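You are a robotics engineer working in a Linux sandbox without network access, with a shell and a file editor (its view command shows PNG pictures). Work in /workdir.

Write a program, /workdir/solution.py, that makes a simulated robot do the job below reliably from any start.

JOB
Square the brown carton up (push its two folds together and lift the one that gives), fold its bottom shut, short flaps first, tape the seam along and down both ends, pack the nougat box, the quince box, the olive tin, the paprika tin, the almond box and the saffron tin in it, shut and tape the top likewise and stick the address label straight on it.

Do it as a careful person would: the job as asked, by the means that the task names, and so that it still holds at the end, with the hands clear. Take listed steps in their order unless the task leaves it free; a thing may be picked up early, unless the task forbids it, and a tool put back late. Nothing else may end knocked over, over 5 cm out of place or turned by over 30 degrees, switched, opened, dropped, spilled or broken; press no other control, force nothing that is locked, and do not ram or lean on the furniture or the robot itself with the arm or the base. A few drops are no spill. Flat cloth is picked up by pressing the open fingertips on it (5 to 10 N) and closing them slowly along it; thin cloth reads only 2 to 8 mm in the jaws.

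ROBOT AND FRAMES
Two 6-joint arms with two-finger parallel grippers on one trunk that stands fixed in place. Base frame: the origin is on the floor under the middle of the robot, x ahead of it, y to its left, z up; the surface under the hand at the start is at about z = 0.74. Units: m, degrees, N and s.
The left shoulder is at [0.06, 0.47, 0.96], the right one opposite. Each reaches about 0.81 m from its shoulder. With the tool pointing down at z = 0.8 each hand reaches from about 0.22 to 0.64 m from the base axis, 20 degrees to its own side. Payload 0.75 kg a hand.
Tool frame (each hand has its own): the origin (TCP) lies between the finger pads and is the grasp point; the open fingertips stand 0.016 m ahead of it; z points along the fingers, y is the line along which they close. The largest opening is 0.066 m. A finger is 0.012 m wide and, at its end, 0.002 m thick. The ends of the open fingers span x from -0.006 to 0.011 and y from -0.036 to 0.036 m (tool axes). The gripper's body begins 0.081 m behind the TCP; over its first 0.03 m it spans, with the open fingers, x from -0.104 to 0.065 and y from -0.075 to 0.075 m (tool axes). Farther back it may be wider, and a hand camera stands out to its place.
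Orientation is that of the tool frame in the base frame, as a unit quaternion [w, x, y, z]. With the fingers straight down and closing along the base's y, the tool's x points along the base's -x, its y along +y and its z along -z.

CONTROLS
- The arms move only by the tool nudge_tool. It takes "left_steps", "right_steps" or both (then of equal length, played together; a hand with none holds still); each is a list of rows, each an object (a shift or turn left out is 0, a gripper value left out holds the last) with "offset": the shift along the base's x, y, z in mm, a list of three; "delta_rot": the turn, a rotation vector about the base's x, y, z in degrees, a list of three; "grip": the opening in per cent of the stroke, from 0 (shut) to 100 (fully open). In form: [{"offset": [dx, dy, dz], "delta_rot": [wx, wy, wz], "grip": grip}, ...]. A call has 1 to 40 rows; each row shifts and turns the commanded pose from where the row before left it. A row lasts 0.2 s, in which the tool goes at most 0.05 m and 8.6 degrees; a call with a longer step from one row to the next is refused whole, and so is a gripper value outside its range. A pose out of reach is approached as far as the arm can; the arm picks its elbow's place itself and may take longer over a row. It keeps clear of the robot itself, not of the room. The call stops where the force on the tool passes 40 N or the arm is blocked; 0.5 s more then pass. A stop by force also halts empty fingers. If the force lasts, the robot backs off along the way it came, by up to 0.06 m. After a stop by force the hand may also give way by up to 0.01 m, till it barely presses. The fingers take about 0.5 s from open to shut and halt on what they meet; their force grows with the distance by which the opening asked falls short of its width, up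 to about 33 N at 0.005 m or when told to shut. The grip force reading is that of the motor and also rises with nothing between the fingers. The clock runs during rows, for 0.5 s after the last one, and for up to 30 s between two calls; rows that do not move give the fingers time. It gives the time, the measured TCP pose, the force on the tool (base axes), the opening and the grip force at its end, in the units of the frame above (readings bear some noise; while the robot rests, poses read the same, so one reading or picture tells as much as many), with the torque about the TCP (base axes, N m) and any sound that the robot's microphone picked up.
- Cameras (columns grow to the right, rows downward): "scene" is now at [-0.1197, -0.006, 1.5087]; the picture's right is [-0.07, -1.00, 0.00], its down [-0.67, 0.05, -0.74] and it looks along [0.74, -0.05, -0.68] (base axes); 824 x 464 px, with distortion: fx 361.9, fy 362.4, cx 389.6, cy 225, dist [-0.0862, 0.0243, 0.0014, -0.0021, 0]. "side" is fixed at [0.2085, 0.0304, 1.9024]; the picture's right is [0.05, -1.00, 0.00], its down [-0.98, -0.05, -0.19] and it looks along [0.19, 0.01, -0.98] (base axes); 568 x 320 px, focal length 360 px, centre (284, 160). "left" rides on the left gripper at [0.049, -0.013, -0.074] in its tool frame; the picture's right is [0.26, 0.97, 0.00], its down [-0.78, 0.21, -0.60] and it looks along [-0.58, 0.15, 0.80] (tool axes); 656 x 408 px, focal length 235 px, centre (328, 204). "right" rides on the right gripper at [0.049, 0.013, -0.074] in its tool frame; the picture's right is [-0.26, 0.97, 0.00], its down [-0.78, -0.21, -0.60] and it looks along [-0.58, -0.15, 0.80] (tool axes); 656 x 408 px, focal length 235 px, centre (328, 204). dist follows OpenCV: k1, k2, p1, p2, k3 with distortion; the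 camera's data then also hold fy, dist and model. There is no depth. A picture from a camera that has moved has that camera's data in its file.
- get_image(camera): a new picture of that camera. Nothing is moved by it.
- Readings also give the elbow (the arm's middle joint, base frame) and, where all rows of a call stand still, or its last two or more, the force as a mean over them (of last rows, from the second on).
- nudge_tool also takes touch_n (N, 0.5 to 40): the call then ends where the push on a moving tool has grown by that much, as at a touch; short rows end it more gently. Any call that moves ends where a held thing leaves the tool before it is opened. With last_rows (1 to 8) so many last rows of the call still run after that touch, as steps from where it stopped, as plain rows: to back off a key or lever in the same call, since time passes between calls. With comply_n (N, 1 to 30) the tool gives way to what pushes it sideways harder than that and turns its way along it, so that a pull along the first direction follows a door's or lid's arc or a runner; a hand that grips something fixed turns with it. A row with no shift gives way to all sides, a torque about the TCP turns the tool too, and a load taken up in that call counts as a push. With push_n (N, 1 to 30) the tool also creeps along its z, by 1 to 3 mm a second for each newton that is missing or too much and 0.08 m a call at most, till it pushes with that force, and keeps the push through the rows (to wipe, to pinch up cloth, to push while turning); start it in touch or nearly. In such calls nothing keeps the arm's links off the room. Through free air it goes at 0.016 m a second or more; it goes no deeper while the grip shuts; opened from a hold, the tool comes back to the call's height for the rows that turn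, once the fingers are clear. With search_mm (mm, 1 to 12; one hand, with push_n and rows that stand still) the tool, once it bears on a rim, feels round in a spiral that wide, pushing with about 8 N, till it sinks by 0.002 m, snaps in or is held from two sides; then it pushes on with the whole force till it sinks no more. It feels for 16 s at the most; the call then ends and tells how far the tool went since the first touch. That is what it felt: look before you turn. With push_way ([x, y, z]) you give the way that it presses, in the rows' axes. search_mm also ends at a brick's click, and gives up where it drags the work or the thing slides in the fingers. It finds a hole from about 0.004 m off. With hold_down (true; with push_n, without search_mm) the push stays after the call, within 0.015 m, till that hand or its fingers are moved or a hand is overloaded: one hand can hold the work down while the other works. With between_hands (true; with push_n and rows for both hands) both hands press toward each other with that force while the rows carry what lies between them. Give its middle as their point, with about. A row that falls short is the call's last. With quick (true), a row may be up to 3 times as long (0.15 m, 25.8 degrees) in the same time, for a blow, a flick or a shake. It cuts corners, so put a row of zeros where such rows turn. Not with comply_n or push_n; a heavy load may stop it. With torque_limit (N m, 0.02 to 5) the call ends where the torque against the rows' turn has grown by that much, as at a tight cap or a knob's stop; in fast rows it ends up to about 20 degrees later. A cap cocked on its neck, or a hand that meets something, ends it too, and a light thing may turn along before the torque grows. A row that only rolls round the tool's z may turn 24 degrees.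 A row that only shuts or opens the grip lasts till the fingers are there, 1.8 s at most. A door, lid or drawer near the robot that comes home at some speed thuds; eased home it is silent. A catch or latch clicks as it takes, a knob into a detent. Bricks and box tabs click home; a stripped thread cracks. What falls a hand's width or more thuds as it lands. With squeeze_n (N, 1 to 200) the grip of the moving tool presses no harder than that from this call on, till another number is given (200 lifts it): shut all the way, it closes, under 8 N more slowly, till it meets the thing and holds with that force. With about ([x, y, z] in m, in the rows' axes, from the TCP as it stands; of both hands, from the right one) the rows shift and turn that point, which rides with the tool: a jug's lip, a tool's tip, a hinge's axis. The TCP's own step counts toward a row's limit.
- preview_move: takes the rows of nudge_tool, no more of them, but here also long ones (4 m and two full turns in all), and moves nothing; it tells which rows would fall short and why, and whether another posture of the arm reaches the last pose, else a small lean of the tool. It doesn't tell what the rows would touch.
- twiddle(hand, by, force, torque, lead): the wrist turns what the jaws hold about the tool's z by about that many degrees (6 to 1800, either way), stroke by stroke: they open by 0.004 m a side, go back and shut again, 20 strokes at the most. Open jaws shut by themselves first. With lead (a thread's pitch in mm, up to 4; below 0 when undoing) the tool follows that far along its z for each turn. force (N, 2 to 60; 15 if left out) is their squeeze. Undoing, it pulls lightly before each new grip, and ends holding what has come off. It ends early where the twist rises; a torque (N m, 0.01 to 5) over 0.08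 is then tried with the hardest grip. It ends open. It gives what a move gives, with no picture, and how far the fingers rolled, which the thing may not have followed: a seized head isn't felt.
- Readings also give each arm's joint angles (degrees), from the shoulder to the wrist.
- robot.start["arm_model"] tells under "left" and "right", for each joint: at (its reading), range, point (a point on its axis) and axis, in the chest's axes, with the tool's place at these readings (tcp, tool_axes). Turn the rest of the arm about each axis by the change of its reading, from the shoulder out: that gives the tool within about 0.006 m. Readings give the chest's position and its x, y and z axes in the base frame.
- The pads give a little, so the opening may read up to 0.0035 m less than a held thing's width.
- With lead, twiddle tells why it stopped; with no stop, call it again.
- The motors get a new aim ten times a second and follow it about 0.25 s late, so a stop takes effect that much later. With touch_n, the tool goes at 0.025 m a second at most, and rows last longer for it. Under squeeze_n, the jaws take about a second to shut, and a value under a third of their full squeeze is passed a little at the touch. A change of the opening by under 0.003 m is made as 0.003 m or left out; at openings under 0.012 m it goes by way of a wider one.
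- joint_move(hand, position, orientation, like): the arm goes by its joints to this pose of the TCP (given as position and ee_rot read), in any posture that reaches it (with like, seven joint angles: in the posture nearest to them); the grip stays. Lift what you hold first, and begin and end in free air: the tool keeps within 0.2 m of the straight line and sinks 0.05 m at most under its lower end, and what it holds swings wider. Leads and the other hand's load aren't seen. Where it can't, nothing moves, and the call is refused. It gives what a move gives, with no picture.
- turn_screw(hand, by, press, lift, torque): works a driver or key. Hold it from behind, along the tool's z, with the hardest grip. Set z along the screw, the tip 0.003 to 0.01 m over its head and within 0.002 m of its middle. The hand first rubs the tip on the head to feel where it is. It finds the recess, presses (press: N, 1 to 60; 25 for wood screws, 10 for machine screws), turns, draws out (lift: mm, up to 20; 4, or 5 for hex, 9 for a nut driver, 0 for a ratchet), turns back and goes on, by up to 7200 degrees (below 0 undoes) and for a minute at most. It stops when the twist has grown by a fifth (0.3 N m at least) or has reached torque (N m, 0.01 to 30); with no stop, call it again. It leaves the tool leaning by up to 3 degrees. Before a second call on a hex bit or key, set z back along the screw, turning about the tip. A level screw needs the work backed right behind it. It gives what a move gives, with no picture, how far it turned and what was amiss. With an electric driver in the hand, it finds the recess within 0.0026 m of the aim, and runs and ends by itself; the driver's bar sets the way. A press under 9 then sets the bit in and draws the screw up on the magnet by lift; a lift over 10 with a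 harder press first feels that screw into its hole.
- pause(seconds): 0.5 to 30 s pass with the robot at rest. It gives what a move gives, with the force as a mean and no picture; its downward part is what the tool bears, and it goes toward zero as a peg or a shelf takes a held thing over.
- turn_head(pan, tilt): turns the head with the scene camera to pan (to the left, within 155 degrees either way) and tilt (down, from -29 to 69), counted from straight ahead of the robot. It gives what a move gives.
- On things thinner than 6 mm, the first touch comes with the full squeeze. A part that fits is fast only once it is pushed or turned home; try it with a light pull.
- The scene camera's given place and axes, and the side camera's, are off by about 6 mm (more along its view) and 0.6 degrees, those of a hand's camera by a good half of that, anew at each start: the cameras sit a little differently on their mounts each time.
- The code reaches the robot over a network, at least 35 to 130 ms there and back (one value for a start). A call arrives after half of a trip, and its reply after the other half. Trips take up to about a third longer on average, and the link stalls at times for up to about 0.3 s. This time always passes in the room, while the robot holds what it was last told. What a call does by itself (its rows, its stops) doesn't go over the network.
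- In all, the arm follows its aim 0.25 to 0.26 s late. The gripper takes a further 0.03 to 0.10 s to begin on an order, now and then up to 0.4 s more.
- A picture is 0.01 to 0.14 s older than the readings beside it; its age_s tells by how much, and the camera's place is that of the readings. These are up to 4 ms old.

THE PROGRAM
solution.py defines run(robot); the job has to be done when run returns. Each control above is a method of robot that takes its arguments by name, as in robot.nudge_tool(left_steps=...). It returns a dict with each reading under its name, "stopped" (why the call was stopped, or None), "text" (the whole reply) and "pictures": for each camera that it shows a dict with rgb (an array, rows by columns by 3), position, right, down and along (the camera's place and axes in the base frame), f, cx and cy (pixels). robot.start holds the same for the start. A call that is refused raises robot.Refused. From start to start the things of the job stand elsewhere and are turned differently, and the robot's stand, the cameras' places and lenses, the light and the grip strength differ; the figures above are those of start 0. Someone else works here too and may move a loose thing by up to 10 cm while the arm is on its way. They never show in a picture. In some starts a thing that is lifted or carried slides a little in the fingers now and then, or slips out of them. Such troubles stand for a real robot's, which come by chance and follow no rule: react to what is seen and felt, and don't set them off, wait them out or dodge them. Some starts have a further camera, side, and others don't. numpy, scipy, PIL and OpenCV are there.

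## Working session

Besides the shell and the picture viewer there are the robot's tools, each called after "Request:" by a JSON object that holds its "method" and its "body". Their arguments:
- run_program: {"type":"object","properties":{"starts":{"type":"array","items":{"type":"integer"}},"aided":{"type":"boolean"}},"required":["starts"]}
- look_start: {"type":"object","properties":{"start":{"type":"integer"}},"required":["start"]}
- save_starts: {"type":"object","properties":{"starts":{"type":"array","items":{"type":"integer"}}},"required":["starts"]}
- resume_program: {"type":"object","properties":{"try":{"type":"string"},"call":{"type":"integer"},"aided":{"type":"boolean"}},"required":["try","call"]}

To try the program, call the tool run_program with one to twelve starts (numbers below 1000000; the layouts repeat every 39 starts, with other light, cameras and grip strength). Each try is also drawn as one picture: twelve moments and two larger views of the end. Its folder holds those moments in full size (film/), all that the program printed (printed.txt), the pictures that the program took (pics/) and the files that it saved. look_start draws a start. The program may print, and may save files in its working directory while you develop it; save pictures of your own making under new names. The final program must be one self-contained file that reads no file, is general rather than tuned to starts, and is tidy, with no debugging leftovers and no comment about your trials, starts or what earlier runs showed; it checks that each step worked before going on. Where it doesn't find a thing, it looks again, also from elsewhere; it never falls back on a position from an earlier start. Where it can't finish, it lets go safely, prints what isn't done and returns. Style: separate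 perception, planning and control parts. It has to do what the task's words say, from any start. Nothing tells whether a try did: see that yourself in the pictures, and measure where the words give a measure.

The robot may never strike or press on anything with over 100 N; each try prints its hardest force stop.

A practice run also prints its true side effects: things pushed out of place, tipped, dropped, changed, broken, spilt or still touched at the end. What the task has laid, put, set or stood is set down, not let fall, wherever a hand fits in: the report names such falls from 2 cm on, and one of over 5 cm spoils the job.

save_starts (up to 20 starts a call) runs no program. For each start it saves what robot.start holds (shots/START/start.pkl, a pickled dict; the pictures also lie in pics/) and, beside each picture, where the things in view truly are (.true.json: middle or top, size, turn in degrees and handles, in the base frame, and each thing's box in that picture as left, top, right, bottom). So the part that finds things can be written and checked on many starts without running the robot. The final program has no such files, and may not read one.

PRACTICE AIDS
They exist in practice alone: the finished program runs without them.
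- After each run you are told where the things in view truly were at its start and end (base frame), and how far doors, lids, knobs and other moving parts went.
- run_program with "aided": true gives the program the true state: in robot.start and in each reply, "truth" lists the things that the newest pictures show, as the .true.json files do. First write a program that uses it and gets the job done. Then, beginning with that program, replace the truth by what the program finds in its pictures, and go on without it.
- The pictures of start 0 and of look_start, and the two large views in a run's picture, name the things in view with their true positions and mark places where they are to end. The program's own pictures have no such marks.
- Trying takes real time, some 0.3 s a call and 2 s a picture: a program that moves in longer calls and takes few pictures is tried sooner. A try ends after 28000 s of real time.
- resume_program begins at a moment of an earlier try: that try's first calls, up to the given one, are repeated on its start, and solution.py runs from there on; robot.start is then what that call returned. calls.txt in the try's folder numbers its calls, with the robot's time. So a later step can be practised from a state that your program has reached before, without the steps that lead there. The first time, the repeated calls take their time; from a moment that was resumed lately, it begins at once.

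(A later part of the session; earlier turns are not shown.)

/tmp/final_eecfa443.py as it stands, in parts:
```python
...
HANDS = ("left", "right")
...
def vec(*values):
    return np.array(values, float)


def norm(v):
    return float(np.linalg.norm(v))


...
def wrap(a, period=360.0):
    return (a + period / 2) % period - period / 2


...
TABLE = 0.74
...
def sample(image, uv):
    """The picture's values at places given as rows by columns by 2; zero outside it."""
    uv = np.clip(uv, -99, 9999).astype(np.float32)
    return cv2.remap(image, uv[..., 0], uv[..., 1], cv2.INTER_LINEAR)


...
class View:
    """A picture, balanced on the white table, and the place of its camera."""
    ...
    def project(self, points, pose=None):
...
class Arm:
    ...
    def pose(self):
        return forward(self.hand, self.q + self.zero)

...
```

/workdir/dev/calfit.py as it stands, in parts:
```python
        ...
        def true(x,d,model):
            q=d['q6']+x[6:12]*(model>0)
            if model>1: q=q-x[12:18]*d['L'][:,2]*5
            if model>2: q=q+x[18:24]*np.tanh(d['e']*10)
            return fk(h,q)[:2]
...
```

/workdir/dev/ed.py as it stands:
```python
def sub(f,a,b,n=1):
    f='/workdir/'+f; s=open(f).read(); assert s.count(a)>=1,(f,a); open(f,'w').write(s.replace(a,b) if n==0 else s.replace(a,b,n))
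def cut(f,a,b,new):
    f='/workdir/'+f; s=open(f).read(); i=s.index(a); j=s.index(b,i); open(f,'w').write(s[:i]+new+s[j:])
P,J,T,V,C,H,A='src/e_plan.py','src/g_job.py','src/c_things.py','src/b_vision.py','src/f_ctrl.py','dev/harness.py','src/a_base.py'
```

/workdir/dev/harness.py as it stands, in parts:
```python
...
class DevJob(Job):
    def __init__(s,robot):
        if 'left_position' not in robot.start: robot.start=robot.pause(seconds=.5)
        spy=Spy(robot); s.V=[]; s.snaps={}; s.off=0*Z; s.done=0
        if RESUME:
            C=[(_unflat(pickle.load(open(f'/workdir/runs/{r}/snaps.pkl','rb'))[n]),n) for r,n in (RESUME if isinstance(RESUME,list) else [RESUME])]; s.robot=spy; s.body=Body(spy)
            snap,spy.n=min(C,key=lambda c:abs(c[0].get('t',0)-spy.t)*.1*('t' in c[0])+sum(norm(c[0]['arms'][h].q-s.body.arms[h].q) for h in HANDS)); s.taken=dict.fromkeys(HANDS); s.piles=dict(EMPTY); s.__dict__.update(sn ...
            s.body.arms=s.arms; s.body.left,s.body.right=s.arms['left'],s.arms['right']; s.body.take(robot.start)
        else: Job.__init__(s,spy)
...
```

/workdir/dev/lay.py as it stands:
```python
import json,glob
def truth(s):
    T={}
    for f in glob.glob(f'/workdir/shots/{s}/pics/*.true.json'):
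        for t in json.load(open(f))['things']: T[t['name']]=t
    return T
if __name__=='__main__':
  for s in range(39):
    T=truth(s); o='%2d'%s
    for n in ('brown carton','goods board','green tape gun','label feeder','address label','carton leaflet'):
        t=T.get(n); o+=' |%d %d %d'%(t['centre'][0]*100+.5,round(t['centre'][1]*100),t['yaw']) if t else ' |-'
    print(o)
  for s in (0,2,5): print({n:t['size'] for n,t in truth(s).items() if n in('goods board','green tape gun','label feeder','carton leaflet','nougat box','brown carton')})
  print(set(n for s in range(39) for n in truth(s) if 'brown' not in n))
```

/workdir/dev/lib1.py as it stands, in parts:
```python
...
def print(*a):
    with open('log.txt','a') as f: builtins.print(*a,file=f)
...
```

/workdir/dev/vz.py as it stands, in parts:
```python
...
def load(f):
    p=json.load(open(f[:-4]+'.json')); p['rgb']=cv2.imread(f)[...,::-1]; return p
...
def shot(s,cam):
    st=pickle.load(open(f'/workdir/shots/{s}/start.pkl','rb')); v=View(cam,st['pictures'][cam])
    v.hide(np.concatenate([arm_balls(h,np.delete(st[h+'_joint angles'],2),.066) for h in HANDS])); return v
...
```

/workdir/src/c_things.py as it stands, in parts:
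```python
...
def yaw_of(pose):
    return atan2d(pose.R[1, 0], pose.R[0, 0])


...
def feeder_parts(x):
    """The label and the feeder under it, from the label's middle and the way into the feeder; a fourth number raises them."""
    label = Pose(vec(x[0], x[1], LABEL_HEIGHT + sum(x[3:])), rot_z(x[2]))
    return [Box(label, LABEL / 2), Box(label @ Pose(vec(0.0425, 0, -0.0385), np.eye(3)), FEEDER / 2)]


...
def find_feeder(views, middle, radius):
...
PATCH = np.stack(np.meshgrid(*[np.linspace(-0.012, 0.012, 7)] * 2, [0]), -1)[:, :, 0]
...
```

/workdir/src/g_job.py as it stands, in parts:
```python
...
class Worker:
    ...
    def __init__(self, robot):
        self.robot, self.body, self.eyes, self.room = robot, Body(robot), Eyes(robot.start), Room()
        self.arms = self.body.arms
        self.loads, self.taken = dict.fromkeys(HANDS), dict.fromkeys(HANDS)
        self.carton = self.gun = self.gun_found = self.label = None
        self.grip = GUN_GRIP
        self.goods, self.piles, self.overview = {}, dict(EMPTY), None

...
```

Request:
{"method": "save_starts", "body": {"starts": [660,661,662,663,664,665,666,667,668,669,670,671,672,673,674,675,676,677,678,679]}}

```text
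shots/660: start.pkl, pics/000_scene.true.json, pics/000_right.true.json, pics/000_left.true.json, pics/000_side.true.json
shots/661: start.pkl, pics/000_scene.true.json, pics/000_right.true.json, pics/000_left.true.json, pics/000_side.true.json
shots/662: start.pkl, pics/000_scene.true.json, pics/000_right.true.json, pics/000_left.true.json, pics/000_side.true.json
shots/663: start.pkl, pics/000_scene.true.json, pics/000_right.true.json, pics/000_left.true.json, pics/000_side.true.json
shots/664: start.pkl, pics/000_scene.true.json, pics/000_right.true.json, pics/000_left.true.json, pics/000_side.true.json
shots/665: start.pkl, pics/000_scene.true.json, pics/000_right.true.json, pics/000_left.true.json, pics/000_side.true.json
shots/666: start.pkl, pics/000_scene.true.json, pics/000_right.true.json, pics/000_left.true.json, pics/000_side.true.json
shots/667: start.pkl, pics/000_scene.true.json, pics/000_right.true.json, pics/000_left.true.json, pics/000_side.true.json
shots/668: start.pkl, pics/000_scene.true.json, pics/000_right.true.json, pics/000_left.true.json, pics/000_side.true.json
shots/669: start.pkl, pics/000_scene.true.json, pics/000_right.true.json, pics/000_left.true.json, pics/000_side.true.json
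shots/670: start.pkl, pics/000_scene.true.json, pics/000_right.true.json, pics/000_left.true.json, pics/000_side.true.json
shots/671: start.pkl, pics/000_scene.true.json, pics/000_right.true.json, pics/000_left.true.json, pics/000_side.true.json
shots/672: start.pkl, pics/000_scene.true.json, pics/000_right.true.json, pics/000_left.true.json, pics/000_side.true.json
shots/673: start.pkl, pics/000_scene.true.json, pics/000_right.true.json, pics/000_left.true.json, pics/000_side.true.json
shots/674: start.pkl, pics/000_scene.true.json, pics/000_right.true.json, pics/000_left.true.json, pics/000_side.true.json
shots/675: start.pkl, pics/000_scene.true.json, pics/000_right.true.json, pics/000_left.true.json, pics/000_side.true.json
shots/676: start.pkl, pics/000_scene.true.json, pics/000_right.true.json, pics/000_left.true.json, pics/000_side.true.json
shots/677: start.pkl, pics/000_scene.true.json, pics/000_right.true.json, pics/000_left.true.json, pics/000_side.true.json
shots/678: start.pkl, pics/000_scene.true.json, pics/000_right.true.json, pics/000_left.true.json, pics/000_side.true.json
shots/679: start.pkl, pics/000_scene.true.json, pics/000_right.true.json, pics/000_left.true.json, pics/000_side.true.json
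```

```bash
cd /workdir && export PYTHONPATH=dev:tmp:$PYTHONPATH OMP_NUM_THREADS=1 && python3 - <<'E'
from ed import *
sub(J,'''        self.grip = GUN_GRIP
        self.goods, self.piles''','''        self.grip, self.feeder_glares = GUN_GRIP, False
        self.goods, self.piles''')
sub(H,'s.taken=dict.fromkeys(HANDS); s.piles','s.feeder_glares=False; s.taken=dict.fromkeys(HANDS); s.piles')
E
cat > tmp/x1.py <<'E'
from vz import *
import os
R={}
def stats(v):
    raw=v.picture['rgb'].astype(float); wh=np.median(raw[v.rgb.min(2)>.05]/v.rgb[v.rgb.min(2)>.05],0)
    g=raw.mean(2); n=np.median(np.abs(g-cv2.GaussianBlur(g,(0,0),1))); sharp=np.percentile(np.abs(cv2.Laplacian(cv2.GaussianBlur(g,(0,0),.6),-1)),99)
    return wh,n,sharp,(raw.min(2)>250).mean()
for s in range(600,780):
    if not os.path.exists('shots/%d'%s): continue
    st=pickle.load(open(f'shots/{s}/start.pkl','rb')); v=shot(s,'scene'); T={}
    for f in glob.glob(f'shots/{s}/pics/*.true.json'):
        j=json.load(open(f)); T|={t['name']:t for t in (j if isinstance(j,list) else j['things'])}
    t=T['address label']; x=vec(*t['centre'][:2],wrap(t['yaw']+90)); P,sc=find_feeder([v],vec(.48,-.45,TABLE),.18); L=P[0]
    e=norm(L.pose.p[:2]-x[:2])*1000; a=wrap(yaw_of(L.pose)-x[2])
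    if e>30: L=feeder_parts(x)[0]
    pts=np.array([[L.pose@vec(a,b,0) for a,b in [(a,b) for a in (.06,.07,.08) for b in np.linspace(-.04,.04,5)]+[(a,b) for a in (0,.02,.04) for b in (-.045,.045)]]])
    uv=v.project(pts); ok=sample(v.clear,uv)[0]>.99; fv=np.median(sample(v.value,uv)[0][ok]) if ok.sum()>3 else np.nan
    c=[t for n,t in T.items() if n.startswith('brown carton') and 'centre' in t and 'inside' not in n]; uv=v.project(np.concatenate([np.array(t['centre'])+PATCH for t in c])); ok=(sample(v.clear,uv)>.99)&(sample(v.value,uv)>.4)
    cv_,cs_,ch=[np.median(sample(np.float32(im),uv)[ok]) for im in (v.value,v.saturation,v.hue)]
    S=[stats(v)]+[stats(View(h,st['pictures'][h])) for h in HANDS]
    R[s]=dict(feeder=fv,cval=cv_,csat=cs_,chue=ch,white=S[0][0].mean(),cast=S[0][0][0]/S[0][0][2],noise=S[0][1],sharp=S[0][2],f=v.focal[0],lcast=S[1][0][0]/S[1][0][2],rcast=S[2][0][0]/S[2][0][2],clip=S[0][3])
pickle.dump(R,open('tmp/light.pkl','wb'))
for k in R[600]:
    o=sorted((r[k],s) for s,r in R.items() if r[k]==r[k]); print(k,'med %.2f'%o[len(o)//2][0],'low',*['%d:%.2f'%(s,x) for x,s in o[:4]],'high',*['%d:%.2f'%(s,x) for x,s in o[::-1][:5]])
E
time python3 tmp/x1.py 2>&1 | tail -15
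```

```text
feeder med 0.59 low 655:0.33 662:0.35 626:0.54 675:0.54 high 638:0.74 651:0.70 673:0.69 623:0.66 652:0.65
cval med 0.77 low 654:0.61 626:0.64 655:0.64 650:0.66 high 673:0.94 617:0.85 664:0.83 674:0.83 621:0.83
csat med 0.36 low 645:0.31 668:0.31 658:0.33 618:0.33 high 626:0.43 664:0.42 678:0.42 624:0.41 654:0.40
chue med 34.01 low 654:31.27 603:31.82 678:31.87 645:32.73 high 620:35.31 639:35.25 614:35.19 627:35.13 611:35.08
white med 230.93 low 635:172.77 667:196.53 676:205.90 626:207.21 high 629:255.00 673:255.00 674:254.66 614:254.11 664:253.47
cast med 1.02 low 602:0.89 658:0.90 637:0.91 676:0.92 high 600:1.11 660:1.10 616:1.10 626:1.08 657:1.08
noise med 1.16 low 624:0.59 606:0.63 622:0.69 664:0.77 high 642:1.97 603:1.96 613:1.84 616:1.81 628:1.79
sharp med 53.80 low 648:38.00 667:38.43 612:39.11 609:41.25 high 654:78.67 603:77.98 638:77.31 645:73.51 628:72.51
f med 371.00 low 645:315.60 603:317.00 625:317.50 615:317.60 high 676:440.00 664:439.60 623:432.90 606:429.50 605:423.60
lcast med 1.02 low 655:0.90 651:0.91 607:0.91 637:0.92 high 678:1.16 606:1.13 642:1.11 638:1.10 631:1.09
rcast med 1.00 low 610:0.90 637:0.92 613:0.93 618:0.93 high 636:1.14 659:1.12 600:1.11 621:1.11 648:1.10
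clip med 0.00 low 604:0.00 610:0.00 616:0.00 617:0.00 high 614:0.08 629:0.08 673:0.07 670:0.07 674:0.07
real	0m35.783s
user	0m35.065s
sys	0m0.476s
```

```bash
cd /workdir && cat src/*.py > solution.py; python3 tmp/unused.py; md5sum solution.py; wc solution.py; diff /tmp/final_eecfa443.py solution.py
```

```text
unused ['run']
undefined set()
edges {'step'}
blocks {'beyond', 'eye'}
axes {'angle'}
axes {'angle'}
3178 143
5333fdb6f13367a6cf01fc2e7f7c2d30  solution.py
  3178  19046 154935 solution.py
960a961
>     """Dark grey or blue; in a strong light, pale blue."""
962c963
<     return np.float32(ramp(view.value, 0.74, 0.6) * bluish)
---
>     return np.maximum(np.float32(ramp(view.value, 0.74, 0.6) * bluish), view.tint(-144, 16, 0.1))
973c974
<     return feeder_parts(place), min(2 * score, 0.3 + backing)
---
>     return feeder_parts(place), min(2 * score - 0.3, backing)
1020c1021,1022
<     return np.mean((sample(view.value, uv) > 0.72) & (sample(view.saturation, uv) < 0.16)) > 0.5
---
>     value, saturation, blue = (sample(image, uv) for image in (view.value, view.saturation, slate(view)))
>     return np.mean((value > 0.72) & (saturation < 0.16) & (blue < 0.5)) > 0.5
2228c2230
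<         self.grip = GUN_GRIP
---
>         self.grip, self.feeder_glares = GUN_GRIP, False
2443,2444c2445,2448
<         parts, backing = feeder_close_up(self.label, self.look("right"))
<         if backing < SURE:
---
>         """From so near, glare may hide most of its edges; fewer do once a look from above has found it unmoved."""
>         expected = self.label
>         parts, backing = feeder_close_up(expected, self.look("right"))
>         if backing < (SURE / 2 if self.feeder_glares else SURE):
2445a2450
>             self.feeder_glares = norm(self.label.pose.p - expected.pose.p) < MOVED
3091,3094c3096,3099
<             if not is_white(view, self.label.pose @ (X * 0.02)):
<                 side, skew = np.sign(tool.R[2, 1]), wrap(atan2d(tool.R[1, 2], tool.R[0, 2]) - yaw_of(self.label.pose))
<                 seen, backing = find_held_label(view, self.arms["right"].pose, side, skew, label_pinch(skew))
<                 return side, seen if backing > 0.7 else skew, label_pinch(skew)
---
>             side, skew = np.sign(tool.R[2, 1]), wrap(atan2d(tool.R[1, 2], tool.R[0, 2]) - yaw_of(self.label.pose))
>             seen, backing = find_held_label(view, self.arms["right"].pose, side, skew, label_pinch(skew))
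>             if backing > PLAIN or not is_white(view, self.label.pose @ (X * 0.02)):
>                 return side, seen if backing > PLAIN else skew, label_pinch(skew)
```

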